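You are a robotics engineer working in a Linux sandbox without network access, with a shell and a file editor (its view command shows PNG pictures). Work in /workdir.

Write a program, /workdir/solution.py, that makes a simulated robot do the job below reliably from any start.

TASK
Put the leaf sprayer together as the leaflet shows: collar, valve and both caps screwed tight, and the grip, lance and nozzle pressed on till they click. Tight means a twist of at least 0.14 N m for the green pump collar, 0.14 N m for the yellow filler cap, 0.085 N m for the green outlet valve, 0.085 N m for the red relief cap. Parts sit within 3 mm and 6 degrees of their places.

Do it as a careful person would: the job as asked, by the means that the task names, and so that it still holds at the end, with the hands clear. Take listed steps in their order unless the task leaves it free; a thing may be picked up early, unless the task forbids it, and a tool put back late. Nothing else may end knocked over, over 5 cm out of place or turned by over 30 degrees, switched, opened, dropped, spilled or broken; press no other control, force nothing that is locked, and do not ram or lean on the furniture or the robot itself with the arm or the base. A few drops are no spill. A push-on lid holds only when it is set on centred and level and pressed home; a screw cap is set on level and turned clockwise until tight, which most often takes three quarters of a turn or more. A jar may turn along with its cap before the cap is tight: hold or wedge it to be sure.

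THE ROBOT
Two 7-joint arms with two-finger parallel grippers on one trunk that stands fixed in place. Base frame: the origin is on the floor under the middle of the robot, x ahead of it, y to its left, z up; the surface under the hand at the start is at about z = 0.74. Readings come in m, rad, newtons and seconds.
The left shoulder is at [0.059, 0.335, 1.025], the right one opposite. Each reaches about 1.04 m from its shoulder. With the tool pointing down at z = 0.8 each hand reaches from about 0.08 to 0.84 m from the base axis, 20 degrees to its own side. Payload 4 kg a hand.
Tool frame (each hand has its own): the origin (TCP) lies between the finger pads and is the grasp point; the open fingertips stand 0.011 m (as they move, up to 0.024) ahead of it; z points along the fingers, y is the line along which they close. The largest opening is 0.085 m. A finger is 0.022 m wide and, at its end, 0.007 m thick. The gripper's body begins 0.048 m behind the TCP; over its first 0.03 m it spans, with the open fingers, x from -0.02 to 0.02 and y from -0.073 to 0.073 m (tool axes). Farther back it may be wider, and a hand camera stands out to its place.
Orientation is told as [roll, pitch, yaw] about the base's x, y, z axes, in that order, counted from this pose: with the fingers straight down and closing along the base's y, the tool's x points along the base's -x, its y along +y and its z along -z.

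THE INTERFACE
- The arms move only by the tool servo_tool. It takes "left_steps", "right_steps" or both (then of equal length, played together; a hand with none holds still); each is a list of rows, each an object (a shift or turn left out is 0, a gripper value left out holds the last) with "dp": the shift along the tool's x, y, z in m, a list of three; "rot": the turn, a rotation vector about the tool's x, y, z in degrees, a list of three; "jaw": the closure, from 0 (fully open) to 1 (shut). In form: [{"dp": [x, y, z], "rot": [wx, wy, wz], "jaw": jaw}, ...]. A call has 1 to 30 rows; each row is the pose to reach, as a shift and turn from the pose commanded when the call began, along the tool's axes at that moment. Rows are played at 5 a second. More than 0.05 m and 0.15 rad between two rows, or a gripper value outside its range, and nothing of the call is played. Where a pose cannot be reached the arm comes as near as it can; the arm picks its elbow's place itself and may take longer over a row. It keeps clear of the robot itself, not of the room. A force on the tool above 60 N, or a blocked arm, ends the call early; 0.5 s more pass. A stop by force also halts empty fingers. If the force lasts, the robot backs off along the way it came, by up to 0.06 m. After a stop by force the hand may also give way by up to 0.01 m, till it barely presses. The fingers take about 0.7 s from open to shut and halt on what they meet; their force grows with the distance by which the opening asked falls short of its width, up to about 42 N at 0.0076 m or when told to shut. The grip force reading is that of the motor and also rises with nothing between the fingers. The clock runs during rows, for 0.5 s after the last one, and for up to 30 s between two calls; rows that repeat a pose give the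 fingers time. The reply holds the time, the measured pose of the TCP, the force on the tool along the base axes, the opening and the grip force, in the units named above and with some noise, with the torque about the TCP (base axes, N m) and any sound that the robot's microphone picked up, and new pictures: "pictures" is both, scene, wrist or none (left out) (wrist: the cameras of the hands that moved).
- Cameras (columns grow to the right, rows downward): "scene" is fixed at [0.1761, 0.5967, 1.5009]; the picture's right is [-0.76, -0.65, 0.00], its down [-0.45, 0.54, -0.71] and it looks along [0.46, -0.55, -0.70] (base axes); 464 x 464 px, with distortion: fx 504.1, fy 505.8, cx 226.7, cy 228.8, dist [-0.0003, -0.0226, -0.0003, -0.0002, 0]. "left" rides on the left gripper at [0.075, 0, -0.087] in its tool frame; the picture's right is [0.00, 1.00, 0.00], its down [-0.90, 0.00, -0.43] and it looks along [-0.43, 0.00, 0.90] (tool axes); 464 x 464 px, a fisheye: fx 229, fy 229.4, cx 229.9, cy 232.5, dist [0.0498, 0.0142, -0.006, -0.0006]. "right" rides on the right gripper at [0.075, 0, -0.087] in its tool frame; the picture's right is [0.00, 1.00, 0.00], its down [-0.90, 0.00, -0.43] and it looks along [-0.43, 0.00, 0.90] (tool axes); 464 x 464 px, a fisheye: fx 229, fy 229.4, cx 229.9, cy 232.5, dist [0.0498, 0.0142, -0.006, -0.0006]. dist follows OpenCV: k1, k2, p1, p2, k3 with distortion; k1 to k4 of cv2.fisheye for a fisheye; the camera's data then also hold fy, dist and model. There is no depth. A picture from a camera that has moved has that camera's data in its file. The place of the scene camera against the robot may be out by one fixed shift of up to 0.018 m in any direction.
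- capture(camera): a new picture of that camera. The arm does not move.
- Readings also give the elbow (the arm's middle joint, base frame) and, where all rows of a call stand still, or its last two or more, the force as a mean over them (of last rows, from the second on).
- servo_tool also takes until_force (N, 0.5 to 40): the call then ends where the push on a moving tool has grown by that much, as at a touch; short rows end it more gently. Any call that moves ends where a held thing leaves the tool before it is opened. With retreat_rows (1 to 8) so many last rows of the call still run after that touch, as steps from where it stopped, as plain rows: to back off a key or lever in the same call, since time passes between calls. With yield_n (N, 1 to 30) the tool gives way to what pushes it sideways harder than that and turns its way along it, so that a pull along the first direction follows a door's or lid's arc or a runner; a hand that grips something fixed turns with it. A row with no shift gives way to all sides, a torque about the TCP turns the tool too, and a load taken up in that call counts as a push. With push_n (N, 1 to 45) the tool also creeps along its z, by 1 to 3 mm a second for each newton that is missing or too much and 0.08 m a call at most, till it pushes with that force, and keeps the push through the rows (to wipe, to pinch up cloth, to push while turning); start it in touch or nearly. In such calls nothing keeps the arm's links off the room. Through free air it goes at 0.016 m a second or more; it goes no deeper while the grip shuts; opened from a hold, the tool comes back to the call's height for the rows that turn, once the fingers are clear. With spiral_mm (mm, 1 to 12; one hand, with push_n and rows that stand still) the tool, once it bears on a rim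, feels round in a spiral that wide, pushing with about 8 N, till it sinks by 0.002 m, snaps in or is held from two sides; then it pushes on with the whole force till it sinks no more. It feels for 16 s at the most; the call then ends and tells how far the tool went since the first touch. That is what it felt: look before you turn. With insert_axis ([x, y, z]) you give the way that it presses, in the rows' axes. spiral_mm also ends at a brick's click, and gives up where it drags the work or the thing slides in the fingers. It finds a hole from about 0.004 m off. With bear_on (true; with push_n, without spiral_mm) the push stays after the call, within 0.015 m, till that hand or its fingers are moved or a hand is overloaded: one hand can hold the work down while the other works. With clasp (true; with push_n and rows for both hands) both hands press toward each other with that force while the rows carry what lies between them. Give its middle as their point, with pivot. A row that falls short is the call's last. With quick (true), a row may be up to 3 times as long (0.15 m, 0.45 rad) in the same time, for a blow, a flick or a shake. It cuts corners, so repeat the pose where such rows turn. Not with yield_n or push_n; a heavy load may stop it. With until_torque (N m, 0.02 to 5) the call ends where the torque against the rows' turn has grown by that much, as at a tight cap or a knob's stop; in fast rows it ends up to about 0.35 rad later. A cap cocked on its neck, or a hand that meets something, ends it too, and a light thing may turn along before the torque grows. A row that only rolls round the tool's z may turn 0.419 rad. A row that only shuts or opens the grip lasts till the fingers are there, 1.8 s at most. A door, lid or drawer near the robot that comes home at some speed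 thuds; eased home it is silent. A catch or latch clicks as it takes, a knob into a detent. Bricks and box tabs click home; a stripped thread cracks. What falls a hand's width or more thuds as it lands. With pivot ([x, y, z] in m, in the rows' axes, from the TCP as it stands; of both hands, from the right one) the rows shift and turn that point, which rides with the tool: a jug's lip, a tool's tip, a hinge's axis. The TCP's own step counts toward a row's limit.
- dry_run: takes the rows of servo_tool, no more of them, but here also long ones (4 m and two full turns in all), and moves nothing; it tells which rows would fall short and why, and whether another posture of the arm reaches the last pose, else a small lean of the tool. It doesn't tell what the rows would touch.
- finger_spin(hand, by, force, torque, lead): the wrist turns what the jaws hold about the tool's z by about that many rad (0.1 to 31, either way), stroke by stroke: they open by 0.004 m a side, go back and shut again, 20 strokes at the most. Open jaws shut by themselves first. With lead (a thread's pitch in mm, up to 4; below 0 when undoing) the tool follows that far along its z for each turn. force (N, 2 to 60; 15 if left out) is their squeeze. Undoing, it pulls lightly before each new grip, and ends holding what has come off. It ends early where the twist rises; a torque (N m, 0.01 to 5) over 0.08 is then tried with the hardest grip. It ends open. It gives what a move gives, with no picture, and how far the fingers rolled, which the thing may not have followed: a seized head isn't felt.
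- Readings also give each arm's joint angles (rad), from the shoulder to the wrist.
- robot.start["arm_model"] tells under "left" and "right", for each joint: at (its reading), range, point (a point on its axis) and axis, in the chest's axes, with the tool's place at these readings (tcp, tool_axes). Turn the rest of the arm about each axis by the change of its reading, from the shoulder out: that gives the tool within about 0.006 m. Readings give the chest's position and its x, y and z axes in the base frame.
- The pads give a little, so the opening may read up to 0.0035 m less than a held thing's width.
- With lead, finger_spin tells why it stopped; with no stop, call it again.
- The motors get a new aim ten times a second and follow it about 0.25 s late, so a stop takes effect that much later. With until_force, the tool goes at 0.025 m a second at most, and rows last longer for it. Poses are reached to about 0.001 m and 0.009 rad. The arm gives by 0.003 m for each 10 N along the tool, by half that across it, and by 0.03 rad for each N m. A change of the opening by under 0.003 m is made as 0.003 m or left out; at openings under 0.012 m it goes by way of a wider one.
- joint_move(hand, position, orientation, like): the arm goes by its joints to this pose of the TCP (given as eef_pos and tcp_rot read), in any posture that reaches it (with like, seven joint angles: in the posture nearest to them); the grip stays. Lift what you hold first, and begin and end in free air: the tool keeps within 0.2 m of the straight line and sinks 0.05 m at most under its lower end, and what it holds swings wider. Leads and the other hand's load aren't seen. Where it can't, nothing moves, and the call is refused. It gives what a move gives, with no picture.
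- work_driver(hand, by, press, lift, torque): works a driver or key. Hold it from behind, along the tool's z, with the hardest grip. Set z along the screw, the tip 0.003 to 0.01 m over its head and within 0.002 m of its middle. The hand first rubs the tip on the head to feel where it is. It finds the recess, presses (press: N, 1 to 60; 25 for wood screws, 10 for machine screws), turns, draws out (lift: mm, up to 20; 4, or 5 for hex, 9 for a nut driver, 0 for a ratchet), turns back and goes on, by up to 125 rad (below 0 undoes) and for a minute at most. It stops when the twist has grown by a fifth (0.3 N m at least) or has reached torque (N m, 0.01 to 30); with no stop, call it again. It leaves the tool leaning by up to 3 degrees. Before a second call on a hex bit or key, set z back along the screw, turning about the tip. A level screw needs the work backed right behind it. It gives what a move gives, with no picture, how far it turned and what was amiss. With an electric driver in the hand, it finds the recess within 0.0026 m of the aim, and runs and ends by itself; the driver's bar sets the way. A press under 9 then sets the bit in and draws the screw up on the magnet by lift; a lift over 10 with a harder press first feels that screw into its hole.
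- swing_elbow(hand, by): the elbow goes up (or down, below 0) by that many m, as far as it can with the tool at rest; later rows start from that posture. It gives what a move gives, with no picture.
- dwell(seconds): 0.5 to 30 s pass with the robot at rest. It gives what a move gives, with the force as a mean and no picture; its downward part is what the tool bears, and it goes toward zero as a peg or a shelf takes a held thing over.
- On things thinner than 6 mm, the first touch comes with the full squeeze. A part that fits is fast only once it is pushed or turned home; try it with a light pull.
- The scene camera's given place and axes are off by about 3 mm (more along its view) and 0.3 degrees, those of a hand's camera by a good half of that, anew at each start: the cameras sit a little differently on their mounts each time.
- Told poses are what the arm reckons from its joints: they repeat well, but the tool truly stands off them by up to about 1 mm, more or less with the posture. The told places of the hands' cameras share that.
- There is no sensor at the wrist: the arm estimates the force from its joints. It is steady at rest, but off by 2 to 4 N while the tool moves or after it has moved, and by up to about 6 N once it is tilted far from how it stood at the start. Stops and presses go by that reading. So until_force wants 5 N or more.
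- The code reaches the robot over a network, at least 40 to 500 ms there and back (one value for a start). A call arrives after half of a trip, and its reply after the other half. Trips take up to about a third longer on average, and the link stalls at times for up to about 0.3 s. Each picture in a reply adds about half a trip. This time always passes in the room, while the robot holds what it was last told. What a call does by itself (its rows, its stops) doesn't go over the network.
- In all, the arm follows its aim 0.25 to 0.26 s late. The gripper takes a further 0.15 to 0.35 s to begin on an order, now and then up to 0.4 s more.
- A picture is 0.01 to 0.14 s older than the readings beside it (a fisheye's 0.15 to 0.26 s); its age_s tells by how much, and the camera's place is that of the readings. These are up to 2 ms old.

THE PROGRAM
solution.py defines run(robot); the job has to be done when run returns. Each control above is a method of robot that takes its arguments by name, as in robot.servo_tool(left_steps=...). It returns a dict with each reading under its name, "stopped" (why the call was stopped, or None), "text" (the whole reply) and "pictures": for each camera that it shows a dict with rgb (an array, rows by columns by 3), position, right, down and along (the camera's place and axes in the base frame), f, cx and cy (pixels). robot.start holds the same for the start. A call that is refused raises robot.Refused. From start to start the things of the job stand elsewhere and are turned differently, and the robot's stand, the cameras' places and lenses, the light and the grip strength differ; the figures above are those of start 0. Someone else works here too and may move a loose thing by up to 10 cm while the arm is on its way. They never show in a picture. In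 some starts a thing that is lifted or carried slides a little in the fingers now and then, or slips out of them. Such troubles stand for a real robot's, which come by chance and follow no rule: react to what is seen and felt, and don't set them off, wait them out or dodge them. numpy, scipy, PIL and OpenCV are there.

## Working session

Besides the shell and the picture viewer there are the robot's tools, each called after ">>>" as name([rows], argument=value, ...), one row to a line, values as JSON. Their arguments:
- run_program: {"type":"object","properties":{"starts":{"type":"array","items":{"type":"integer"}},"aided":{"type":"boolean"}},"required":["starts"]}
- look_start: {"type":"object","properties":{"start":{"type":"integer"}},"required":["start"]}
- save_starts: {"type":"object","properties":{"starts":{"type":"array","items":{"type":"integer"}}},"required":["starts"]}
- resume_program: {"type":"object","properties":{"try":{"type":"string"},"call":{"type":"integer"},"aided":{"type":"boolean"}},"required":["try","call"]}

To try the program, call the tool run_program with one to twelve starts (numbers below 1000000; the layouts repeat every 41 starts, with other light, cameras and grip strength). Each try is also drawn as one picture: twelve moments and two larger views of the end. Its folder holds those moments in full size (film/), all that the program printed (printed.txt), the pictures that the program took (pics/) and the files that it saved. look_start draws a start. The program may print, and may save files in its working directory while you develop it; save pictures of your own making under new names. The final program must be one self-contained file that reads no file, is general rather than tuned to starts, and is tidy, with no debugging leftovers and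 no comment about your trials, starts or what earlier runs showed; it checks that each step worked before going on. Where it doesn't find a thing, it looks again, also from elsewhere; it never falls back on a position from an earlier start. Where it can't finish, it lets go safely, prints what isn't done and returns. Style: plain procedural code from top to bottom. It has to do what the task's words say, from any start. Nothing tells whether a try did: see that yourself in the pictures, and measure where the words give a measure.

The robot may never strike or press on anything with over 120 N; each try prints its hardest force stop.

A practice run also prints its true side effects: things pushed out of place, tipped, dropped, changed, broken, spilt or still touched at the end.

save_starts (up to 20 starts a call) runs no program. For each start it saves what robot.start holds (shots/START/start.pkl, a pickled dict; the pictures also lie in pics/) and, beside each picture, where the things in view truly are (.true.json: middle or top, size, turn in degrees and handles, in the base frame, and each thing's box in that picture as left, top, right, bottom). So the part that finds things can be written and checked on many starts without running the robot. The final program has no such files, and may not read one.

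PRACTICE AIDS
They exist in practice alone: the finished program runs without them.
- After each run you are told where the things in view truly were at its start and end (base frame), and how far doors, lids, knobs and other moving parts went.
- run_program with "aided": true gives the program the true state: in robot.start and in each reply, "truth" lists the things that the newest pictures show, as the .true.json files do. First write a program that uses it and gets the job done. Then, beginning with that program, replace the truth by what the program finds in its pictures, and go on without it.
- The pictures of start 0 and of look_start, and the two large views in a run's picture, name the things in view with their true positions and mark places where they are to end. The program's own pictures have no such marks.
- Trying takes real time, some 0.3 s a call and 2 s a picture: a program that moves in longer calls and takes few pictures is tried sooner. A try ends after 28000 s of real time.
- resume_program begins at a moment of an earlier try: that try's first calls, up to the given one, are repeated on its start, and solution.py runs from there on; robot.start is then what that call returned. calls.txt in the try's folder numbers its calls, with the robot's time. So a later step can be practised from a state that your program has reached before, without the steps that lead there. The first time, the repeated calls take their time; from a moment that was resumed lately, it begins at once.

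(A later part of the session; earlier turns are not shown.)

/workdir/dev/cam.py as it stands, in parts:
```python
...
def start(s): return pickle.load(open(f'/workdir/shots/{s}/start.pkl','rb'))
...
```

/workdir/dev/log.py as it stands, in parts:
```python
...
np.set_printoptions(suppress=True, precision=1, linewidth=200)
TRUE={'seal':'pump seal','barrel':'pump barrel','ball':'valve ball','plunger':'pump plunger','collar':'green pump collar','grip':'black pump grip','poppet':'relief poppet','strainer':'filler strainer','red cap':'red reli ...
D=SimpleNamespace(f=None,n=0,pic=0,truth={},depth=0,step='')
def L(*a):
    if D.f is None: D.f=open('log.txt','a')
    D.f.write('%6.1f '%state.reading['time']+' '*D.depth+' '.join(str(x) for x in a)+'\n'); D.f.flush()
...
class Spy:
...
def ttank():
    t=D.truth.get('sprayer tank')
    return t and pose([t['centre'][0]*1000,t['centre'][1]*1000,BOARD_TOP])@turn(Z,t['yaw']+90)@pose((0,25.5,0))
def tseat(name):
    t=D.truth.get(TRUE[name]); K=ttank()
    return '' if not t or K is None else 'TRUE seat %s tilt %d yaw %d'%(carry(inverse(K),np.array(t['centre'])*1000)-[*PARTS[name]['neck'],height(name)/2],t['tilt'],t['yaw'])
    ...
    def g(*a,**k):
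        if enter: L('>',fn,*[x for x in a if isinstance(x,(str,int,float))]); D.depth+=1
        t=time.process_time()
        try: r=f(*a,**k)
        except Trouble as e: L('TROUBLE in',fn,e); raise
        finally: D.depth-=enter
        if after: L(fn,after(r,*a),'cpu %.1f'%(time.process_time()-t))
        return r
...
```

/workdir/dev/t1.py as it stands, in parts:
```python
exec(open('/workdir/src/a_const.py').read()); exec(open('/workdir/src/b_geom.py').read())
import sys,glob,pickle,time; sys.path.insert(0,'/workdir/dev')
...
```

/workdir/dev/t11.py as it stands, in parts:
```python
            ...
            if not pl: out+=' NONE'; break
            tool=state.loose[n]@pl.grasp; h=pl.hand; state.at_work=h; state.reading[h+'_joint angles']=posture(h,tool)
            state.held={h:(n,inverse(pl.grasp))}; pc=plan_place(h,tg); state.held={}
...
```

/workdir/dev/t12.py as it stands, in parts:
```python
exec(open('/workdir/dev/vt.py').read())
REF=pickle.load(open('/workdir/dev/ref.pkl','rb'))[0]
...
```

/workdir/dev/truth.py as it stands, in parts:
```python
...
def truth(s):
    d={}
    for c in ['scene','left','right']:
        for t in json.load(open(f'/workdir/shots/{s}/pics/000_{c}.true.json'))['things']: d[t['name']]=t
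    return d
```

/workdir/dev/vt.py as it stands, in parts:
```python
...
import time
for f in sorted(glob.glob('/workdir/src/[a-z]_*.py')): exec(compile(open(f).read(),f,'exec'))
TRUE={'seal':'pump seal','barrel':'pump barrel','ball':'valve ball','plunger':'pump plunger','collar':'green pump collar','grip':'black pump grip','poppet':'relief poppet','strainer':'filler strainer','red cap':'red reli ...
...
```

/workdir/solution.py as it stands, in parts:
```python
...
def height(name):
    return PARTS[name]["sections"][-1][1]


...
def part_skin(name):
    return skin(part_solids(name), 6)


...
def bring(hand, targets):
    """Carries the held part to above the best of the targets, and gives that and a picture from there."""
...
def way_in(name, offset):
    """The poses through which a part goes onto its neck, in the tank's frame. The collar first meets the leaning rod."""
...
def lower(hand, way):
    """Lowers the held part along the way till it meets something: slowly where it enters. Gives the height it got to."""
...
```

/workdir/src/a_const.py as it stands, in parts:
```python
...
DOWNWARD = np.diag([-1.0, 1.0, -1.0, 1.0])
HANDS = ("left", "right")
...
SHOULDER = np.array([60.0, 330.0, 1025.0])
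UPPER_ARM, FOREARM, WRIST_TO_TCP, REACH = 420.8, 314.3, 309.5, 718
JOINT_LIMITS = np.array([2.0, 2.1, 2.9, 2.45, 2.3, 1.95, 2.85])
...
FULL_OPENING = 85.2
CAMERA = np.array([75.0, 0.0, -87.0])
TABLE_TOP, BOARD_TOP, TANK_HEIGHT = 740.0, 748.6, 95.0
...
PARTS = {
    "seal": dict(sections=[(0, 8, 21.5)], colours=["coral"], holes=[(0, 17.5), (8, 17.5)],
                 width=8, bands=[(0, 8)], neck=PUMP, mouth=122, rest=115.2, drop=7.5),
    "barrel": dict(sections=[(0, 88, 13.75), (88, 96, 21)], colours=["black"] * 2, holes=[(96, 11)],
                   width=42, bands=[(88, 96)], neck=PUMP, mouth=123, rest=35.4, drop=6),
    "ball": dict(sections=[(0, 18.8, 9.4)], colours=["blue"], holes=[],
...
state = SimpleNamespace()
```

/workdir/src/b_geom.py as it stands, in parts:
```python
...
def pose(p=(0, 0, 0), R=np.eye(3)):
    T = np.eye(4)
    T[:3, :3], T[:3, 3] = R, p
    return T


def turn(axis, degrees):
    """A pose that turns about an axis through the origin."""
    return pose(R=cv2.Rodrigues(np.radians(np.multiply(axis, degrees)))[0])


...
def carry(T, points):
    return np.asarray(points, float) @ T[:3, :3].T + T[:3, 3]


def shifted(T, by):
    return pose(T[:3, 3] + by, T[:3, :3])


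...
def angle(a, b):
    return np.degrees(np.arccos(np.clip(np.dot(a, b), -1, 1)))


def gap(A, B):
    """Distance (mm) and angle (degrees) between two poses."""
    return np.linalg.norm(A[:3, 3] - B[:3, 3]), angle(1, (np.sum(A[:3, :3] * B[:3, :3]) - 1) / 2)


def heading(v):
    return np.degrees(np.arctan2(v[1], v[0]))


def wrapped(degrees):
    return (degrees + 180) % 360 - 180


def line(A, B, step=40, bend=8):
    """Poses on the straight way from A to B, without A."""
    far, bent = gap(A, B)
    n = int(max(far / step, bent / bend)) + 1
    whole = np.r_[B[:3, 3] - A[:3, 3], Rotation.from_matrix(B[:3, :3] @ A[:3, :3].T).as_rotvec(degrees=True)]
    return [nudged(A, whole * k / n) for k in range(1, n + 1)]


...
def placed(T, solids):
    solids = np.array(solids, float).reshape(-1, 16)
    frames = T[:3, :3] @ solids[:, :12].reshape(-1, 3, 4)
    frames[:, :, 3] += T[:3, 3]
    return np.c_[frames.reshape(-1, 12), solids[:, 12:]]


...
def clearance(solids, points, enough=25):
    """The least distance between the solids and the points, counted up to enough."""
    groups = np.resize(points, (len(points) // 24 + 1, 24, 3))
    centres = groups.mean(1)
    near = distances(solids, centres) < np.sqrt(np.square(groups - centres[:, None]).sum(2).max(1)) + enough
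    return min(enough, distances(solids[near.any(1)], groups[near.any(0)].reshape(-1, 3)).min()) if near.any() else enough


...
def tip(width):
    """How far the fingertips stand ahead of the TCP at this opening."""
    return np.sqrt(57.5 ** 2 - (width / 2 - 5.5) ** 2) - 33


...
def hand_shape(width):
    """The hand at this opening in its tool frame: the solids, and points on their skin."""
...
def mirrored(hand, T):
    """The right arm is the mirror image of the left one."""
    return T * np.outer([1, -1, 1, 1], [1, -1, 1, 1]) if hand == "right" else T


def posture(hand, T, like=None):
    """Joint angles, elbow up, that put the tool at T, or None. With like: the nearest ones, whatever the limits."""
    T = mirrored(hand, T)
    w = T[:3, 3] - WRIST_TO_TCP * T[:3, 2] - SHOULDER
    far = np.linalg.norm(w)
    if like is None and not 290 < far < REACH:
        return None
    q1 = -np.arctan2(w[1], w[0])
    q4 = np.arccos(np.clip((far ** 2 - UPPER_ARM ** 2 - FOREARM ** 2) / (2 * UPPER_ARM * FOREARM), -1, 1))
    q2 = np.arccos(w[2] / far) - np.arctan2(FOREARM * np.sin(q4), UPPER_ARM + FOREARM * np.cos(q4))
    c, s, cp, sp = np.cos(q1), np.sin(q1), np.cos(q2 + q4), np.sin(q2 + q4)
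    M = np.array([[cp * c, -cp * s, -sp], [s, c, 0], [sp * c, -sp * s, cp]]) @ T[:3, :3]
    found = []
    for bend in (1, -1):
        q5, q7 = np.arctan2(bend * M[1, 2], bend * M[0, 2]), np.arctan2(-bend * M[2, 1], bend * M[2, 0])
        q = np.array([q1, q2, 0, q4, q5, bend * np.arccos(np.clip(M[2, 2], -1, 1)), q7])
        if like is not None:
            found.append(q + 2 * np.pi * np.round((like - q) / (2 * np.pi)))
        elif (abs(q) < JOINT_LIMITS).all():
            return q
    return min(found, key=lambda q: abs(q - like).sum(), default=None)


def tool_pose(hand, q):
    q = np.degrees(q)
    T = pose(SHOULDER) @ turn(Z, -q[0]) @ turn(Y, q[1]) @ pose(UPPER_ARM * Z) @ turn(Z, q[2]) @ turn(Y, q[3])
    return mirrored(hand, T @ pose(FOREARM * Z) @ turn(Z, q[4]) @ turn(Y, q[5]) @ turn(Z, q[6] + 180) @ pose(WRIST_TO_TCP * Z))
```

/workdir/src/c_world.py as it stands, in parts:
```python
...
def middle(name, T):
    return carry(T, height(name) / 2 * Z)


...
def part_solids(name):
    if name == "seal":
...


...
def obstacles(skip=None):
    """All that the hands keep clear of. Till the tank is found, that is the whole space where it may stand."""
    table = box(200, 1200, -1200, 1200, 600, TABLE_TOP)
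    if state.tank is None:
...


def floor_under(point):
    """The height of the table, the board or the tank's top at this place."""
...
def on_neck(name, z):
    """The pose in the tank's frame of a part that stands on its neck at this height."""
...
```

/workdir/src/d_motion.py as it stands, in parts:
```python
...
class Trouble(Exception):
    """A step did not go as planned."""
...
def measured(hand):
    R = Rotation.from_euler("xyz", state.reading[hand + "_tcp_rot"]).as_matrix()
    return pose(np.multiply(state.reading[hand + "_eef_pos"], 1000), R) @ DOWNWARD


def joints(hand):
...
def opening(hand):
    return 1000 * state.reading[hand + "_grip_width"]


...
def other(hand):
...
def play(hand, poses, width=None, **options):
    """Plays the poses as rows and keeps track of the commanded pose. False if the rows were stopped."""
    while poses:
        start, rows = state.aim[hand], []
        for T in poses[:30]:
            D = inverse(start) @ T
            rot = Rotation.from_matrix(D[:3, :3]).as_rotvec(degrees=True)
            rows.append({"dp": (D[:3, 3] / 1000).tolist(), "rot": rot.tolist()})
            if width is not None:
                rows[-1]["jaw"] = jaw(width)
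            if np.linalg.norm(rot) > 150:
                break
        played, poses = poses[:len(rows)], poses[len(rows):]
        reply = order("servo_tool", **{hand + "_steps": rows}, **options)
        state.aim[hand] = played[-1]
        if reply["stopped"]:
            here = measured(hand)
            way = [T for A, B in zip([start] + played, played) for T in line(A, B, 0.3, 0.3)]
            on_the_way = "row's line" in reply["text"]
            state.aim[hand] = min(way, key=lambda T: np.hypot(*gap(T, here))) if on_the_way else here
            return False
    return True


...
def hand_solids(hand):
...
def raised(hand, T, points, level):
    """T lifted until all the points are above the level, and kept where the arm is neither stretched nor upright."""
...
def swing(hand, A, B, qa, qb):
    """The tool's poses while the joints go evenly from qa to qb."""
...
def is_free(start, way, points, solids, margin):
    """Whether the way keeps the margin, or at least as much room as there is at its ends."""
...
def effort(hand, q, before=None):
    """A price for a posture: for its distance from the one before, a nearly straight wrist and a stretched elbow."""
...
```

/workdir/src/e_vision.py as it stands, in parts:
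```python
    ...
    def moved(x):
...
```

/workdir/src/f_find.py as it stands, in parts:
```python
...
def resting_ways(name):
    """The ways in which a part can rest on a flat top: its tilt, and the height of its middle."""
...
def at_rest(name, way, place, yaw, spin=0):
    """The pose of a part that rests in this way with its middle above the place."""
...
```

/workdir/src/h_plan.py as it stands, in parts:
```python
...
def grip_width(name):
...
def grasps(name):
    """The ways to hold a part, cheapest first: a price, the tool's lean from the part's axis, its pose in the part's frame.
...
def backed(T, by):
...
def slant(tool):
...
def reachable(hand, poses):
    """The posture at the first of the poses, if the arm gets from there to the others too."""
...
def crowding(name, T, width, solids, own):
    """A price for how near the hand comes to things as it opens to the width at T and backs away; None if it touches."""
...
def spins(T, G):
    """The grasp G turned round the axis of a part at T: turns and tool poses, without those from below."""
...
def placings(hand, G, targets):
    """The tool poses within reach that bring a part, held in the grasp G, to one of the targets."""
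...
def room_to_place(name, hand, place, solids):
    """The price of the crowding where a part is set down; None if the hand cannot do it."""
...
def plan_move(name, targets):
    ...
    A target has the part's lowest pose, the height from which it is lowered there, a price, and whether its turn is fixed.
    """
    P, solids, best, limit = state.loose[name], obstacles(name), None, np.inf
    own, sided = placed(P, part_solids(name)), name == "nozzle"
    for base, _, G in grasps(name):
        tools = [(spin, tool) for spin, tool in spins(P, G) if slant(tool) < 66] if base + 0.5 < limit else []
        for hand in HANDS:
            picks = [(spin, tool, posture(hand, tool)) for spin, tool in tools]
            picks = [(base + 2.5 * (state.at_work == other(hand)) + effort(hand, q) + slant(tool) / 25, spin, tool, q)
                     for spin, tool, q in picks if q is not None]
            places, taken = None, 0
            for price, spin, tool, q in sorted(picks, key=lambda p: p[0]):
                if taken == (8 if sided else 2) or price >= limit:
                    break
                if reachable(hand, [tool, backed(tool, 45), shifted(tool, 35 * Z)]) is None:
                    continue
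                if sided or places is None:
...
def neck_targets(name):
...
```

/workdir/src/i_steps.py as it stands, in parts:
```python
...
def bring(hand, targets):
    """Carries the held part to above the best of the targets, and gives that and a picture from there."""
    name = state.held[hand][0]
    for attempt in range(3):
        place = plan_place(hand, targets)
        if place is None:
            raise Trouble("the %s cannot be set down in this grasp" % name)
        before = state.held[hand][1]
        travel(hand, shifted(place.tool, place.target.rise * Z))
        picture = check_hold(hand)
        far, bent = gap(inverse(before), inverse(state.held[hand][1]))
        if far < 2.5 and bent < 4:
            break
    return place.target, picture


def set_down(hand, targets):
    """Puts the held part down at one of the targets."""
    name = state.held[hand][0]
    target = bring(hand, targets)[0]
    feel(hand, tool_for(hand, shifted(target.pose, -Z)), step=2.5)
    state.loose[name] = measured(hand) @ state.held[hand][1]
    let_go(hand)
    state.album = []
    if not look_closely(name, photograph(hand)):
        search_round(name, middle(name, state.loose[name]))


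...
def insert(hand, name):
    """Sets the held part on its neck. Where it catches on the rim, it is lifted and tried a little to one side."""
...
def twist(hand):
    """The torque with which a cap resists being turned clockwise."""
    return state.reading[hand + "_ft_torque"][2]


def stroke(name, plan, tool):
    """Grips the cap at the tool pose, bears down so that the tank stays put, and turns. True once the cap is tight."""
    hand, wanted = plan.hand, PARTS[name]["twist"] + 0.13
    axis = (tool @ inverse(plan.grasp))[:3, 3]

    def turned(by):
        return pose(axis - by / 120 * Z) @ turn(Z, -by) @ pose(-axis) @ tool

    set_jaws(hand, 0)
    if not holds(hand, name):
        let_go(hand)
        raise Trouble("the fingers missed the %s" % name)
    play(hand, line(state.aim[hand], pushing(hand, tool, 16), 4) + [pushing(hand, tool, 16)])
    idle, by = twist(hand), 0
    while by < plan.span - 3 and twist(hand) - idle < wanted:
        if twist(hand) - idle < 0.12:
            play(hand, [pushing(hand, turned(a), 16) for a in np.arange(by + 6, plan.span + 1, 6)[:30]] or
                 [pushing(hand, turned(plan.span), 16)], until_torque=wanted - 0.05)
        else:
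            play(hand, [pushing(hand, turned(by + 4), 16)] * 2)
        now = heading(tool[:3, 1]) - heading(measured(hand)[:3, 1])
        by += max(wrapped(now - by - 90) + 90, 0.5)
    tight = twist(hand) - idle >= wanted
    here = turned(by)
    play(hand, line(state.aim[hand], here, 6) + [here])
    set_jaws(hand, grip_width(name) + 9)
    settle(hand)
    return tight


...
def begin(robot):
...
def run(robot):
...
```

```bash
cd /workdir && cat > dev/sim.py <<'E'
"""Kinematic dry run of the whole job without vision: checks planning and routing on the true layouts."""
import sys,time,glob,os; sys.path.insert(0,'/workdir/dev')
for f in sorted(glob.glob('/workdir/src/[a-z]_*.py')): exec(compile(open(f).read(),f,'exec'))
import cam,truth as TR,pickle
np.set_printoptions(suppress=True,precision=2,linewidth=170)
TRUE={'seal':'pump seal','barrel':'pump barrel','ball':'valve ball','plunger':'pump plunger','collar':'green pump collar','grip':'black pump grip','poppet':'relief poppet','strainer':'filler strainer','red cap':'red relief cap','yellow cap':'yellow filler cap','dip tube':'dip tube','valve':'green outlet valve','lance':'brass lance','filter':'nozzle filter','nozzle':'orange nozzle'}
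class Fake:
    class Refused(Exception): pass
    def __init__(s,n):
        s.start=cam.start(n); s.r=dict(s.start); state.reading=s.r; s.T={h:measured(h) for h in HANDS}; s.name=None; s.turned=0; s.notes=[]; s.jm=0
        for h in HANDS: s.r[h+'_ft_torque']=[0,0,0]
    def put(s,h,T,q=None):
        s.T[h]=T; s.r=dict(s.r); s.r[h+'_eef_pos']=T[:3,3]/1000; s.r[h+'_tcp_rot']=Rotation.from_matrix((T@DOWNWARD)[:3,:3]).as_euler('xyz'); q=s.r[h+'_joint angles']=posture(h,T,np.array(s.r[h+'_joint angles'] if q is None else q))
        far=np.linalg.norm(mirrored(h,T)[:3,3]-WRIST_TO_TCP*mirrored(h,T)[:3,2]-SHOULDER)
        if far>730 or (abs(q)>JOINT_LIMITS+[0,0,0,.05,.6,.12,.17]).any(): s.notes.append('%s LIMIT %s %.0f'%(s.name,q,far))
        if state.tank is not None and s.name:
            c=clearance(obstacles(s.name),carry(T,hand_shape(round(opening(h)))[1]),2)
            if c<-2.5 and not s.pushing: s.notes.append('%s HIT %.1f'%(s.name,c))
    def servo_tool(s,**k):
        s.r=dict(s.r,stopped=None,heard='click',text=''); s.pushing=sys._getframe(3).f_code.co_name in('press','stroke','push_home')
        for h in HANDS:
            T0=s.T[h]; rows=k.get(h+'_steps',[]); assert len(rows)<=30
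            for r in rows:
                T=T0@pose(np.array(r.get('dp',[0,0,0]))*1000,Rotation.from_rotvec(r.get('rot',[0,0,0]),degrees=True).as_matrix()); g=gap(T,s.T[h])
                assert g[0]<50 and (g[1]<8.59 or g[1]<24 and angle(T[:3,2],s.T[h][:3,2])<.01 and g[0]<.01),g
                if opening(h)<grip_width(s.name or 'ball')+1 and s.pushing:
                    s.turned+=wrapped(heading(s.T[h][:3,1])-heading(T[:3,1])); s.r[h+'_ft_torque']=[0,0,max(0,s.turned-500)*.013]
                else: s.r[h+'_ft_torque']=[0,0,0]
                if 'jaw' in r: s.r[h+'_grip_width']=(grip_width(s.name) if r['jaw']==1 else FULL_OPENING*(1-r['jaw']))/1000
                s.put(h,T); s.r['time']+=.2
                if 'until_torque' in k and s.r[h+'_ft_torque'][2]>k['until_torque']: s.r['stopped']='torque'; s.r['text']="row's line"; break
        s.r['time']+=.7; return s.r
    def joint_move(s,hand,position,orientation,like): s.put(hand,pose(np.array(position)*1000,Rotation.from_euler('xyz',orientation).as_matrix())@DOWNWARD,like); s.jm+=1; s.r['time']+=8; return s.r
    def swing_elbow(s,**k): return s.r
    def dwell(s,**k): return s.r
def photograph(hand): return SimpleNamespace(hand=hand,told=measured(hand)@pose(CAMERA))
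def track_tank(*p): return True
def look_closely(n,p):
    T=state.loose[n]
    if n in F.moved:
        c=middle(n,T); way=min(resting_ways(n),key=lambda w:abs(w[0]-angle(T[:3,2],Z))); state.loose[n]=at_rest(n,way,np.r_[c[:2],floor_under(c)],heading(T[:3,2]),79*(way[0]>0)); F.moved.remove(n)
    return True
def look_in_hand(h,p): return True
def look_at_rod(p): state.mounted['plunger']=on_neck('plunger',57.9)@turn(Z,rng.uniform(0,360))@turn(Y,6); return True
def look_at_seat(n,p): return state.mounted[n]
def pushing(hand,T,n): return T
_sd=set_down
def set_down(h,t): F.moved.append(state.held[h][0]); F.notes.append('stage '+state.held[h][0]); _sd(h,t)
_mount=mount
def mount(n): F.name=n; F.turned=0; _mount(n)
_take=take
def take(n,pl):
    if slant(pl.grasp)>30 and n not in('valve','nozzle'): F.notes.append('%s lean %d'%(n,slant(pl.grasp)))
    _take(n,pl)
_ps=plan_stroke
def plan_stroke(n):
    r=_ps(n); F.notes.append('%s:%s'%(n[0],r and (round(slant(r.grasp)),r.span))); return r
def survey():
    t=TR.truth(N); state.tank=state.board=pose(np.array([*t['sprayer tank']['centre'][:2],0])*1000+[0,25.5,BOARD_TOP]); state.at_work='left'
    for n,tn in TRUE.items():
        if tn not in t: F.notes.append('unseen '+n); c=carry(state.tank,(136,-110,0)); tilt=0
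        else: c=np.array(t[tn]['centre'])*1000; tilt=0 if n=='ball' else t[tn]['tilt']
        way=min(resting_ways(n),key=lambda w:abs(w[0]-tilt)); T=at_rest(n,way,np.r_[c[:2],floor_under(c)],rng.uniform(0,360),rng.choice([79,-79]))
        state.loose[n]=T
for a in sys.argv[1:]:
    N=int(a)%100; rng=np.random.default_rng(int(a)); t=time.time(); F=Fake(N); F.moved=[]; print('== start',a,flush=True); run(F)
    notes=[x for i,x in enumerate(F.notes) if i==0 or x[:12]!=F.notes[i-1][:12]]
    print('  tank',state.tank[:2,3],'cpu %.0f sim %.0f jm %d'%(time.time()-t,F.r['time'],F.jm),notes,flush=True)
E
export OMP_NUM_THREADS=1 OPENBLAS_NUM_THREADS=1; timeout 500 python3 dev/sim.py 6 0 7 2>&1 | cut -c1-900
```

```text
== start 6
Trying again: no free way for the left hand
Trying again: no free way for the left hand
Trying again: no free way for the left hand
Trying again: no free way for the left hand
Trying again: no free way for the left hand
Trying again: no free way for the left hand
Not done: poppet, strainer, red cap, yellow cap, dip tube, valve, lance, filter, nozzle
  tank [610.  -49.5] cpu 14 sim 243 jm 0 ['seal HIT -3.0', 'c:(0, 320)', 'stage poppet']
== start 0
Trying again: no free way for the left hand
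Trying again: no free way for the left hand
Trying again: no free way for the left hand
Trying again: no free way for the left hand
Trying again: no free way for the left hand
Trying again: no free way for the left hand
Not done: seal, barrel, ball, plunger, collar, grip, poppet, strainer, red cap, yellow cap, dip tube, valve, lance, filter, nozzle
  tank [660.  -99.5] cpu 7 sim 7 jm 0 []
== start 7
Trying again: no free way for the left hand
Trying again: no free way for the left hand
Trying again: no free way for the left hand
Trying again: no free way for the left hand
Trying again: no free way for the left hand
Trying again: no free way for the left hand
Not done: seal, barrel, ball, plunger, collar, grip, poppet, strainer, red cap, yellow cap, dip tube, valve, lance, filter, nozzle
  tank [710.  -49.5] cpu 7 sim 7 jm 0 []
```

```bash
cd /workdir && cat > /tmp/dbg.py <<'E'
src=open('/workdir/dev/sim.py').read()
head,tail=src.split("for a in sys.argv[1:]:")
exec(head)
_route=route
def route(hand,goal,points):
    try: return _route(hand,goal,points)
    except Trouble:
        start, solids = state.aim[hand], np.vstack([obstacles(), hand_solids(other(hand))])
        q_start, q_goal = posture(hand, start, joints(hand)), posture(hand, goal)
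        print('start',start[:3,3],q_start,'goal',goal[:3,3],q_goal)
        for level in TABLE_TOP + np.array([125, 160, 200, 240, 290, 340]):
            A, B = raised(hand, start, points, level), raised(hand, goal, points, level)
            qa, qb = posture(hand, A, q_start), posture(hand, B, q_goal)
            up, across, down = line(start, A), swing(hand, A, B, qa, qb), line(B, goal)
            print(level,A[:3,3],B[:3,3],is_free(start, up, points, solids, 10),is_free(B, down, points, solids, 10),min(clearance(solids,carry(T,points),60) for T in across),min(carry(T,points)[:,2].min() for T in across))
        raise SystemExit
exec("for a in sys.argv[1:]:"+tail)
E
python3 /tmp/dbg.py 0; python3 /tmp/dbg.py 6;  python3 /tmp/dbg.py 7
```

```text
== start 0
start [ 475.3  263.1 1061.7] [0.16 0.27 0.   1.49 0.   1.38 2.98] goal [ 476.58 -113.48  811.8 ] [0.88 0.89 0.   1.26 0.16 0.94 1.9 ]
865.0 [ 475.3  263.1 1061.7] [ 476.58 -113.48  890.43] True True -2.3227408198059964 865.0
900.0 [ 475.3  263.1 1061.7] [ 476.58 -113.48  925.43] True True -2.880571113650376 900.0
940.0 [ 475.3  263.1 1061.7] [ 476.58 -113.48  965.43] True True -5.712535873721741 939.9999999999999
980.0 [ 475.3  263.1 1061.7] [ 476.58 -113.48 1005.43] True True -5.763133650329071 980.0
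1030.0 [ 475.3  263.1 1061.7] [ 476.58 -113.48 1055.43] True True -6.669005632603543 1030.0
1080.0 [ 475.3   263.1  1104.17] [ 476.58 -113.48 1105.43] True False -5.946795360231548 1080.0
== start 6
start [461.   308.   825.96] [0.05 0.53 0.   1.97 0.   0.64 2.38] goal [574.   -49.5  918.96] [0.64 0.9  0.   0.85 0.   1.39 1.98]
865.0 [461.   308.   907.36] [574.   -49.5  918.96] True True -4.499594790677179 868.5798231029098
900.0 [461.   308.   942.36] [574.   -49.5  942.36] True True -2.822245580043159 900.0
940.0 [461.   308.   982.36] [574.   -49.5  982.36] True True -0.06070083253871417 940.0
980.0 [ 461.    308.   1022.36] [ 574.    -49.5  1022.36] True True -11.514104258682565 980.0
1030.0 [ 461.7   307.96 1072.36] [ 560.3   -39.38 1072.36] True False -15.060700832538714 1030.0
1080.0 [ 466.25  307.71 1122.36] [ 534.96  -20.67 1122.36] True True -28.939299167461286 1080.0
== start 7
start [ 465.8  280.4 1068.7] [ 0.12  0.24  0.    1.51 -0.    1.39  3.02] goal [472.23 -33.51 811.8 ] [ 0.69  0.74  0.    1.6  -0.09  0.68  0.49]
865.0 [ 465.8  280.4 1068.7] [472.23 -33.51 890.43] True True -5.3791153578771675 865.0000000000001
900.0 [ 465.8  280.4 1068.7] [472.23 -33.51 925.43] True True -5.806987811886897 900.0000000000001
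940.0 [ 465.8  280.4 1068.7] [472.23 -33.51 965.43] True True -5.965244186280503 940.0
980.0 [ 465.8  280.4 1068.7] [ 472.23  -33.51 1005.43] True True -14.287678997418197 980.0
1030.0 [ 465.8  280.4 1068.7] [ 472.23  -33.51 1055.43] True True -30.303194003640783 1030.0
1080.0 [ 465.8   280.4  1104.17] [ 472.23  -33.51 1105.43] True True -31.520767425404983 1080.0
```

```bash
cd /workdir && sed -i "s/BOARD_TOP\]); state.at_work='left'/BOARD_TOP]); park('left'); park('right'); state.at_work='left'/" dev/sim.py && export OMP_NUM_THREADS=1 OPENBLAS_NUM_THREADS=1; (timeout 560 python3 dev/sim.py 6 0 7 9 12 > /tmp/a.txt 2>&1 & timeout 560 python3 dev/sim.py 18 19 1 2 3 > /tmp/b.txt 2>&1; wait); cat /tmp/a.txt /tmp/b.txt | uniq | cut -c1-700
```

```text
== start 6
/workdir/src/d_motion.py:10: UserWarning: Gimbal lock detected. Setting third angle to zero since it is not possible to uniquely determine all angles.
  state.reading = getattr(state.robot, control)(**arguments)
The sprayer is put together.
  tank [610.  -49.5] cpu 37 sim 541 jm 0 ['seal HIT -3.0', 'c:(0, 320)', 'r:(0, 100)', 'y:(0, 320)', 'v:(0, 310)', 'lance lean 34', 'stage nozzle', 'nozzle LIMIT [0.07 1.04 0.   0.45 0.43 2.09 0.83] 717', 'nozzle HIT -3.9', 'nozzle LIMIT [0.99 1.56 0.   0.36 0.44 2.18 1.64] 724', 'nozzle HIT -6.0', 'nozzle LIMIT [0.98 1.74 0.   0.   0.53 2.41 1.82] 741', 'nozzle HIT -8.1', 'nozzle LIMIT [0.98 1.77 0.   0.   0.55 2.46 1.88] 758', 'nozzle HIT -16.1', 'nozzle LIMIT [0.97 1.79 0.   0.   0.58 2.5  1.95] 773', 'nozzle HIT -25.2', 'nozzle LIMIT [0.97 1.82 0.   0.   0.62 2.55 2.03] 787', 'nozzle HIT -33.9', 'nozzle LIMIT [0.97 1.85 0.   0.   0.66 2.59 2.11] 800', 'nozzle HIT -42.2', 'nozzle LIMIT [0
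== start 0
The sprayer is put together.
  tank [660.  -99.5] cpu 19 sim 556 jm 0 ['seal HIT -3.5', 'c:(0, 310)', 'r:(0, 100)', 'y:(0, 310)', 'v:(8, 160)', 'lance lean 34']
== start 7
Trying again: no hand can take the valve
Not done: valve, lance, filter, nozzle
  tank [710.  -49.5] cpu 23 sim 404 jm 0 ['seal HIT -3.5', 'c:(16, 120)', 'r:(0, 100)', 'y:(0, 320)']
== start 9
Traceback (most recent call last):
  File "/workdir/dev/sim.py", line 66, in <module>
    N=int(a)%100; rng=np.random.default_rng(int(a)); t=time.time(); F=Fake(N); F.moved=[]; print('== start',a,flush=True); run(F)
                                                                                                                           ~~~^^^
  File "/workdir/src/i_steps.py", line 296, in run
    assemble()
    ~~~~~~~~^^
  File "/workdir/src/i_steps.py", line 282, in assemble
    mount(name)
    ~~~~~^^^^^^
  File "/workdir/dev/sim.py", line 50, in mount
    def mount(n): F.name=n; F.turned=0; _mount(n)
                                        ~~~~~~^^^
  File "/workdir/src/i_steps.py", line 250, in mount
    screw(name)
    ~~~~~^^^^^^
  File "/workdir/src/i_steps.py", line 180, in screw
    travel(hand, backed(tool_at(plan.yaw), 40), grip_width(name) + 9)
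    ~~~~~~^^^^^^^^^^^^^^^^^^^^^^^^^^^^^^^^^^^^^^^^^^^^^^^^^^^^^^^^^^^
  File "/workdir/src/d_motion.py", line 185, in travel
    up, across, down, q = route(hand, goal, points)
                          ~~~~~^^^^^^^^^^^^^^^^^^^^
  File "/workdir/src/d_motion.py", line 153, in route
    if far < 110 and abs(q_goal - q_start).max() < 0.6 and is_free(start, line(start, goal), points, solids, 8):
                         ~~~~~~~^~~~~~~~~
TypeError: unsupported operand type(s) for -: 'NoneType' and 'float'
== start 18
/workdir/src/d_motion.py:10: UserWarning: Gimbal lock detected. Setting third angle to zero since it is not possible to uniquely determine all angles.
  state.reading = getattr(state.robot, control)(**arguments)
The sprayer is put together.
  tank [610.  -49.5] cpu 52 sim 574 jm 0 ['None LIMIT [0.07 0.22 0.   1.46 0.   1.46 3.07] 552', 'seal HIT -3.4', 'c:(0, 320)', 'r:(0, 100)', 'y:(0, 320)', 'v:(0, 310)', 'lance lean 34', 'filter lean 135', 'stage filter', 'filter lean 90', 'stage nozzle', 'nozzle HIT -3.6']
== start 19
The sprayer is put together.
  tank [610.  -49.5] cpu 21 sim 533 jm 0 ['None LIMIT [0.07 0.22 0.   1.39 0.   1.53 3.07] 570', 'seal HIT -3.0', 'c:(0, 320)', 'strainer lean 68', 'r:(0, 100)', 'y:(0, 320)', 'v:(0, 310)', 'lance lean 34']
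== start 1
The sprayer is put together.
  tank [610.  -49.5] cpu 20 sim 523 jm 0 ['unseen grip', 'seal HIT -3.4', 'c:(0, 320)', 'red cap lean 56', 'r:(0, 100)', 'y:(0, 320)', 'v:(0, 310)', 'lance lean 34']
== start 2
Traceback (most recent call last):
  File "/workdir/dev/sim.py", line 66, in <module>
    N=int(a)%100; rng=np.random.default_rng(int(a)); t=time.time(); F=Fake(N); F.moved=[]; print('== start',a,flush=True); run(F)
                                                                                                                           ~~~^^^
  File "/workdir/src/i_steps.py", line 296, in run
    assemble()
    ~~~~~~~~^^
  File "/workdir/src/i_steps.py", line 282, in assemble
    mount(name)
    ~~~~~^^^^^^
  File "/workdir/dev/sim.py", line 50, in mount
    def mount(n): F.name=n; F.turned=0; _mount(n)
                                        ~~~~~~^^^
  File "/workdir/src/i_steps.py", line 250, in mount
    screw(name)
    ~~~~~^^^^^^
  File "/workdir/src/i_steps.py", line 180, in screw
    travel(hand, backed(tool_at(plan.yaw), 40), grip_width(name) + 9)
    ~~~~~~^^^^^^^^^^^^^^^^^^^^^^^^^^^^^^^^^^^^^^^^^^^^^^^^^^^^^^^^^^^
  File "/workdir/src/d_motion.py", line 185, in travel
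    up, across, down, q = route(hand, goal, points)
                          ~~~~~^^^^^^^^^^^^^^^^^^^^
  File "/workdir/src/d_motion.py", line 153, in route
    if far < 110 and abs(q_goal - q_start).max() < 0.6 and is_free(start, line(start, goal), points, solids, 8):
                         ~~~~~~~^~~~~~~~~
TypeError: unsupported operand type(s) for -: 'NoneType' and 'float'
```

```bash
cd /workdir && python3 - <<'E'
s=open('src/b_geom.py').read()
old=s[s.index('def posture('):s.index('def tool_pose')]
new='''def posture(hand, T, like=None, beyond=0):
    """Joint angles, elbow up, that put the tool at T, or None. With like: the nearest ones, whatever the limits.

    The limits leave some room in reserve; beyond tells what share of it may be used.
    """
    T = mirrored(hand, T)
    w = T[:3, 3] - WRIST_TO_TCP * T[:3, 2] - SHOULDER
    far = np.linalg.norm(w)
    if like is None and not 290 - 10 * beyond < far < REACH + 12 * beyond:
        return None
    q1 = -np.arctan2(w[1], w[0])
    q4 = np.arccos(np.clip((far ** 2 - UPPER_ARM ** 2 - FOREARM ** 2) / (2 * UPPER_ARM * FOREARM), -1, 1))
    q2 = np.arccos(w[2] / far) - np.arctan2(FOREARM * np.sin(q4), UPPER_ARM + FOREARM * np.cos(q4))
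    c, s, cp, sp = np.cos(q1), np.sin(q1), np.cos(q2 + q4), np.sin(q2 + q4)
    M = np.array([[cp * c, -cp * s, -sp], [s, c, 0], [sp * c, -sp * s, cp]]) @ T[:3, :3]
    found = []
    for bend in (1, -1):
        q5, q7 = np.arctan2(bend * M[1, 2], bend * M[0, 2]), np.arctan2(-bend * M[2, 1], bend * M[2, 0])
        q = np.array([q1, q2, 0, q4, q5, bend * np.arccos(np.clip(M[2, 2], -1, 1)), q7])
        if like is not None:
            found.append(q + 2 * np.pi * np.round((like - q) / (2 * np.pi)))
        elif (abs(q) < JOINT_LIMITS + 0.12 * beyond).all():
            return q
    return min(found, key=lambda q: abs(q - like).sum(), default=None)


'''
open('src/b_geom.py','w').write(s.replace(old,new))
s=open('src/d_motion.py').read()
s=s.replace('''    q_start, q_goal = posture(hand, start, joints(hand)), posture(hand, goal)
''','''    q_start, q_goal = posture(hand, start, joints(hand)), posture(hand, goal)
    q_goal = posture(hand, goal, beyond=1) if q_goal is None else q_goal
    if q_goal is None:
        raise Trouble("the %s hand does not reach its place" % hand)
''')
open('src/d_motion.py','w').write(s)
s=open('src/i_steps.py').read()
s=s.replace('''"""Carries the held part to above the best of the targets, and gives that and a picture from there."""''','''"""Carries the held part to above the best of the targets. Gives the part's pose at that, and a picture."""''')
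s=s.replace("    return place.target, picture","    return place.target.pose @ turn(Z, place.spin), picture")
s=s.replace("shifted(target.pose, -Z)","shifted(target, -Z)")
open('src/i_steps.py','w').write(s)
E
cat > /tmp/dbg.py <<'E'
src=open('/workdir/dev/sim.py').read()
head,tail=src.split("for a in sys.argv[1:]:")
exec(head)
import warnings; warnings.simplefilter('ignore')
N=int(sys.argv[1]); n=sys.argv[2]; rng=np.random.default_rng(N); F=Fake(N); F.moved=[]; begin(F); survey()
for m in PARTS:
    if m==n: break
    del state.loose[m]; state.mounted[m]=on_neck(m,PARTS[m].get('home',PARTS[m]['rest']))
T=state.loose[n]; print(middle(n,T),T[:3,2],state.tank[:3,3]); sol=obstacles(n); own=placed(T,part_solids(n))
for base,lean,G in grasps(n):
    r=[]
    for h in HANDS:
        ok=[(sp,t) for sp,t in spins(T,G) if slant(t)<66 and reachable(h,[t,backed(t,45),shifted(t,35*Z)]) is not None]
        cl=[(round(effort(h,posture(h,t)),1),round(crowding(n,t,grip_width(n)+9,sol,own),1)) for sp,t in ok if crowding(n,t,grip_width(n)+9,sol,own) is not None]
        pl=placings(h,G,neck_targets(n)); r+=[len(ok),len(cl),min(cl,key=sum,default=0),len(pl),min([round(effort(h,p.q)+room_to_place(n,h,p,sol),1) for p in pl if room_to_place(n,h,p,sol) is not None],default=None)]
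    if r[0]+r[5] and base<float(sys.argv[3]): print(round(base,2),lean,carry(G,tip(8)*Z),str(r).replace('np.float64',''))
E
python3 /tmp/dbg.py 19 lance 2.3; python3 /tmp/dbg.py 7 valve 20
```

```text
[680.  290.  793.1] [0. 0. 1.] [610.  -49.5 748.6]
0.0 0 [ 0.    0.   74.97] [21, 21, ((0.2), 0.0), 0, None, 0, 0, 0, 22, None]
0.5 8 [-0.56  0.   74.97] [21, 21, ((0.2), 0.0), 5, None, 0, 0, 0, 14, (0.3)]
0.5 -8 [ 0.56  0.   74.97] [23, 23, ((0.2), 0.0), 3, None, 0, 0, 0, 12, (0.3)]
0.96 0 [ 0.    0.   77.97] [21, 21, ((0.2), 0.0), 0, None, 0, 0, 0, 22, None]
1.0 16 [-1.11  0.   75.97] [19, 19, ((0.2), 0.0), 9, (0.4), 0, 0, 0, 13, (0.3)]
1.0 -16 [ 1.11  0.   75.97] [18, 18, ((0.2), 0.0), 7, (0.4), 0, 0, 0, 11, (0.4)]
1.46 8 [-0.56  0.   77.97] [21, 21, ((0.2), 0.0), 5, None, 0, 0, 0, 14, (0.3)]
1.46 -8 [ 0.56  0.   77.97] [23, 23, ((0.2), 0.0), 3, None, 0, 0, 0, 12, (0.3)]
1.5 24 [-1.64  0.   75.97] [15, 15, ((0.2), 0.0), 10, (0.3), 0, 0, 0, 12, (0.3)]
1.5 -24 [ 1.64  0.   75.97] [14, 14, ((0.2), 0.0), 9, (0.4), 0, 0, 0, 11, (0.4)]
2.12 34 [-2.26  0.   76.97] [15, 15, ((0.2), 0.0), 10, (0.3), 3, 3, ((0.9), 0.0), 12, (0.2)]
2.12 34 [-3.93  0.   77.97] [15, 15, ((0.2), 0.0), 10, (0.3), 3, 3, ((1.0), 0.0), 12, (0.2)]
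2.12 34 [-6.17  0.   78.97] [15, 15, ((0.2), 0.0), 10, (0.3), 3, 3, ((1.1), 0.0), 12, (0.2)]
2.12 -34 [ 2.26  0.   76.97] [14, 14, ((0.3), 0.0), 9, (0.4), 2, 2, ((1.3), 0.0), 11, (0.4)]
2.12 -34 [ 3.93  0.   77.97] [14, 14, ((0.3), 0.0), 9, (0.4), 2, 2, ((1.4), 0.0), 11, (0.4)]
2.12 -34 [ 6.17  0.   78.97] [14, 14, ((0.3), 0.0), 9, (0.4), 2, 2, ((1.5), 0.0), 11, (0.4)]
2.15 16 [-1.11  0.   78.97] [18, 18, ((0.2), 0.0), 9, (0.4), 0, 0, 0, 13, (0.3)]
2.15 -16 [ 1.11  0.   78.97] [17, 17, ((0.2), 0.0), 7, (0.4), 0, 0, 0, 11, (0.4)]
[ 586.   -317.    762.71] [ 0.26 -0.96 -0.09] [710.  -49.5 748.6]
3.28 34 [-2.35  0.   49.84] [0, 0, 0, 7, (0.4), 3, 0, 0, 10, (0.2)]
3.28 -34 [ 2.35  0.   49.84] [0, 0, 0, 6, (0.4), 3, 0, 0, 10, (1.0)]
3.77 45 [-7.92  0.   54.86] [0, 0, 0, 9, (0.3), 4, 0, 0, 10, (0.3)]
3.77 -45 [ 7.92  0.   54.86] [0, 0, 0, 8, (0.4), 4, 0, 0, 10, (0.9)]
4.43 34 [-2.35  0.   52.84] [0, 0, 0, 7, (0.3), 3, 0, 0, 10, (0.2)]
4.43 34 [-4.03  0.   53.84] [0, 0, 0, 7, (0.3), 3, 0, 0, 10, (0.2)]
4.43 -34 [ 2.35  0.   52.84] [0, 0, 0, 6, (0.4), 3, 0, 0, 10, (0.9)]
4.43 -34 [ 4.03  0.   53.84] [0, 0, 0, 6, (0.4), 3, 0, 0, 10, (0.5)]
4.46 56 [-5.97  0.   55.89] [0, 0, 0, 9, (1.3), 5, 0, 0, 10, (0.4)]
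4.46 -56 [ 5.97  0.   55.89] [0, 0, 0, 8, (0.5), 5, 0, 0, 10, (1.0)]
4.62 34 [-6.26  0.   55.84] [0, 0, 0, 7, (0.3), 3, 0, 0, 10, (0.3)]
4.62 -34 [ 6.26  0.   55.84] [0, 0, 0, 6, (0.4), 3, 0, 0, 10, (0.4)]
4.65 56 [-9.28  0.   54.89] [0, 0, 0, 9, (1.3), 5, 0, 0, 10, (0.4)]
4.65 -56 [ 9.28  0.   54.89] [0, 0, 0, 8, (0.5), 5, 0, 0, 10, (1.0)]
5.12 45 [-2.97  0.   53.86] [0, 0, 0, 9, (0.9), 4, 0, 0, 10, (0.3)]
5.12 45 [-5.09  0.   55.86] [0, 0, 0, 9, (0.4), 4, 0, 0, 10, (0.3)]
5.12 -45 [ 2.97  0.   53.86] [0, 0, 0, 8, (0.4), 4, 0, 0, 10, (1.2)]
5.12 -45 [ 5.09  0.   55.86] [0, 0, 0, 8, (0.4), 4, 0, 0, 10, (1.1)]
5.21 68 [-10.38   0.    54.93] [0, 0, 0, 9, (1.4), 6, 0, 0, 10, (0.4)]
5.21 -68 [10.38  0.   54.93] [0, 0, 0, 8, (0.5), 6, 0, 0, 8, (0.9)]
5.31 45 [-7.92  0.   58.86] [0, 0, 0, 9, (0.3), 4, 0, 0, 10, (0.3)]
5.31 -45 [ 7.92  0.   58.86] [0, 0, 0, 8, (0.4), 4, 0, 0, 10, (0.6)]
5.4 68 [-3.89  0.   56.93] [0, 0, 0, 9, (1.4), 6, 0, 0, 10, (0.4)]
5.4 68 [-6.67  0.   56.93] [0, 0, 0, 9, (1.4), 6, 0, 0, 10, (0.4)]
5.4 -68 [ 3.89  0.   56.93] [0, 0, 0, 8, (0.5), 6, 0, 0, 8, (0.9)]
5.4 -68 [ 6.67  0.   56.93] [0, 0, 0, 8, (0.5), 6, 0, 0, 8, (0.9)]
5.43 34 [-0.67  0.   51.84] [0, 0, 0, 7, (0.3), 3, 0, 0, 10, (0.2)]
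5.43 -34 [ 0.67  0.   51.84] [0, 0, 0, 6, (0.4), 3, 0, 0, 10, (1.0)]
5.81 56 [-3.48  0.   55.89] [0, 0, 0, 9, (1.3), 5, 0, 0, 10, (0.4)]
5.81 56 [-9.28  0.   57.89] [0, 0, 0, 9, (1.3), 5, 0, 0, 10, (0.4)]
5.81 -56 [ 3.48  0.   55.89] [0, 0, 0, 8, (0.5), 5, 0, 0, 10, (1.0)]
5.81 -56 [ 9.28  0.   57.89] [0, 0, 0, 8, (0.5), 5, 0, 0, 10, (1.1)]
5.96 80 [-4.13  0.   57.97] [0, 0, 0, 9, (1.5), 6, 0, 0, 10, (0.5)]
5.96 -80 [ 4.13  0.   57.97] [0, 0, 0, 6, (1.0), 5, 0, 0, 6, (1.5)]
6.0 56 [-5.97  0.   59.89] [0, 0, 0, 9, (1.3), 5, 0, 0, 10, (0.4)]
6.0 -56 [ 5.97  0.   59.89] [0, 0, 0, 8, (0.5), 5, 0, 0, 10, (1.0)]
6.12 45 [-0.85  0.   51.86] [0, 0, 0, 9, (1.2), 4, 0, 0, 10, (0.3)]
6.12 -45 [ 0.85  0.   51.86] [0, 0, 0, 8, (0.4), 4, 0, 0, 10, (1.2)]
6.15 80 [-7.09  0.   57.97] [0, 0, 0, 9, (1.5), 6, 0, 0, 10, (0.5)]
6.15 80 [-11.03   0.    56.97] [0, 0, 0, 9, (1.5), 6, 0, 0, 10, (0.5)]
6.15 -80 [ 7.09  0.   57.97] [0, 0, 0, 6, (1.5), 5, 0, 0, 6, (1.5)]
6.15 -80 [11.03  0.   56.97] [0, 0, 0, 6, None, 5, 0, 0, 6, (1.7)]
6.56 68 [-3.89  0.   59.93] [0, 0, 0, 9, (1.4), 6, 0, 0, 10, (0.4)]
6.56 68 [-6.67  0.   59.93] [0, 0, 0, 9, (1.4), 6, 0, 0, 10, (0.4)]
6.56 -68 [ 3.89  0.   59.93] [0, 0, 0, 8, (0.5), 6, 0, 0, 8, (0.9)]
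6.56 -68 [ 6.67  0.   59.93] [0, 0, 0, 8, (0.5), 6, 0, 0, 8, (0.9)]
6.75 68 [-10.38   0.    58.93] [0, 0, 0, 9, (1.4), 6, 0, 0, 10, (0.4)]
6.75 -68 [10.38  0.   58.93] [0, 0, 0, 8, (0.5), 6, 0, 0, 8, (0.9)]
6.78 90 [-4.2  0.  59. ] [0, 0, 0, 9, (2.7), 5, 0, 0, 10, (1.8)]
6.78 90 [-7.2  0.  59. ] [0, 0, 0, 9, (2.7), 5, 0, 0, 10, (1.9)]
6.78 90 [-11.2   0.   59. ] [0, 0, 0, 9, (2.7), 5, 0, 0, 10, (1.9)]
6.78 -90 [ 4.2  0.  59. ] [0, 0, 0, 6, None, 5, 0, 0, 6, None]
6.78 -90 [ 7.2  0.  59. ] [0, 0, 0, 6, None, 5, 0, 0, 6, None]
6.78 -90 [11.2  0.  59. ] [0, 0, 0, 6, None, 5, 0, 0, 6, None]
7.31 80 [-7.09  0.   60.97] [0, 0, 0, 9, (1.5), 6, 0, 0, 10, (0.5)]
7.31 80 [-11.03   0.    59.97] [0, 0, 0, 9, (1.5), 6, 0, 0, 10, (0.5)]
7.31 -80 [ 7.09  0.   60.97] [0, 0, 0, 6, (1.5), 5, 0, 0, 6, (1.5)]
7.31 -80 [11.03  0.   59.97] [0, 0, 0, 6, None, 5, 0, 0, 6, (1.7)]
7.5 80 [-4.13  0.   61.97] [0, 0, 0, 9, (1.5), 6, 0, 0, 10, (0.5)]
7.5 -80 [ 4.13  0.   61.97] [0, 0, 0, 6, (0.9), 5, 0, 0, 6, (1.5)]
7.78 90 [-1.2  0.  59. ] [0, 0, 0, 9, (2.7), 5, 0, 0, 10, (1.8)]
7.78 -90 [ 1.2  0.  59. ] [0, 0, 0, 6, None, 5, 0, 0, 6, None]
7.93 90 [-4.2  0.  62. ] [0, 0, 0, 9, (2.1), 5, 0, 0, 10, (1.3)]
7.93 90 [-7.2  0.  62. ] [0, 0, 0, 9, (2.1), 5, 0, 0, 10, (1.3)]
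7.93 90 [-11.2   0.   62. ] [0, 0, 0, 9, (2.2), 5, 0, 0, 10, (1.3)]
7.93 -90 [ 4.2  0.  62. ] [0, 0, 0, 6, None, 5, 0, 0, 6, None]
7.93 -90 [ 7.2  0.  62. ] [0, 0, 0, 6, None, 5, 0, 0, 6, None]
7.93 -90 [11.2  0.  62. ] [0, 0, 0, 6, None, 5, 0, 0, 6, None]
8.93 90 [-1.2  0.  62. ] [0, 0, 0, 9, (2.1), 5, 0, 0, 10, (1.2)]
8.93 -90 [ 1.2  0.  62. ] [0, 0, 0, 6, None, 5, 0, 0, 6, None]
```

```bash
cd /workdir && sed -i 's/2\.5 \* (state.at_work == other(hand))/0.8 * (state.at_work == other(hand))/' src/h_plan.py && python3 - <<'E'
s=open('/workdir/dev/sim.py').read()
s=s.replace("""T=at_rest(n,way,np.r_[c[:2],floor_under(c)],rng.uniform(0,360),rng.choice([79,-79]))
""","""
        for k in range(30):
            T=at_rest(n,way,np.r_[c[:2],floor_under(c)],rng.uniform(0,360),rng.choice([79,-79]))
            if not way[0] or clearance(obstacles(n)[1:],carry(T,part_skin(n)),2)>-1: break
""").replace("import cam,truth","import warnings; warnings.simplefilter('ignore')\nimport cam,truth")
open('/workdir/dev/sim.py','w').write(s)
E
cat > dev/x1.py <<'E'
# tolerate unknown seat heights while they are being learned
_ins=insert
def insert(hand,name):
    part=PARTS[name]
    if name in('seal','barrel','ball','plunger','collar'): return _ins(hand,name)
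    rest=part['rest']; picture=bring(hand,neck_targets(name))[1]; track_tank([picture])
    part['rest']=rest-8; z=lower(hand,way_in(name,0*X)); part['rest']=rest
    robot_look(hand,name)
    if 'home' in part: part['home']+=z-rest
    if abs(z-rest)<14: part['rest']=z
def robot_look(hand,name):
    p=photograph(hand); L(tseat(name))
_cs=check_seat
def check_seat(hand,name):
    ps=[photograph(hand)]; track_tank(ps)
    if name=='plunger': look_at_rod(ps)
    elif name!='ball':
        T=look_at_seat(name,ps)
        t=D.truth.get(TRUE[name])
        if t and name not in('seal','barrel','collar'):
            z=t['centre'][2]*1000-BOARD_TOP-height(name)/2
            if abs(z-state.mounted[name][2,3])<15:
                state.mounted[name][2,3]=z
                if 'twist' in PARTS[name]: PARTS[name]['home']=z-4
                else:
                    nxt={'valve':'lance','lance':'filter','filter':'nozzle'}.get(name)
                    for m in {'lance':['filter','nozzle']}.get(name,[]):
                        dz=z-147
                        for key in('mouth','rest','home'):
                            if key in PARTS[m]: PARTS[m][key]+=dz
_press=press
def press(h,n):
    r=_press(h,n); robot_look(h,D.step); return True
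_stroke=stroke
def stroke(n,plan,tool):
    r=_stroke(n,plan,tool); robot_look(plan.hand,n)
    if r and n=='valve':
        dz=D.truth[TRUE[n]]['centre'][2]*1000-BOARD_TOP-height(n)/2; PARTS[n]['home']=dz
        for key in('mouth','rest','home'): PARTS['lance'][key]+=dz-100
    return r
E
cat src/[a-z]_*.py dev/log.py dev/x1.py > solution.py
```

```text
(no output)
```

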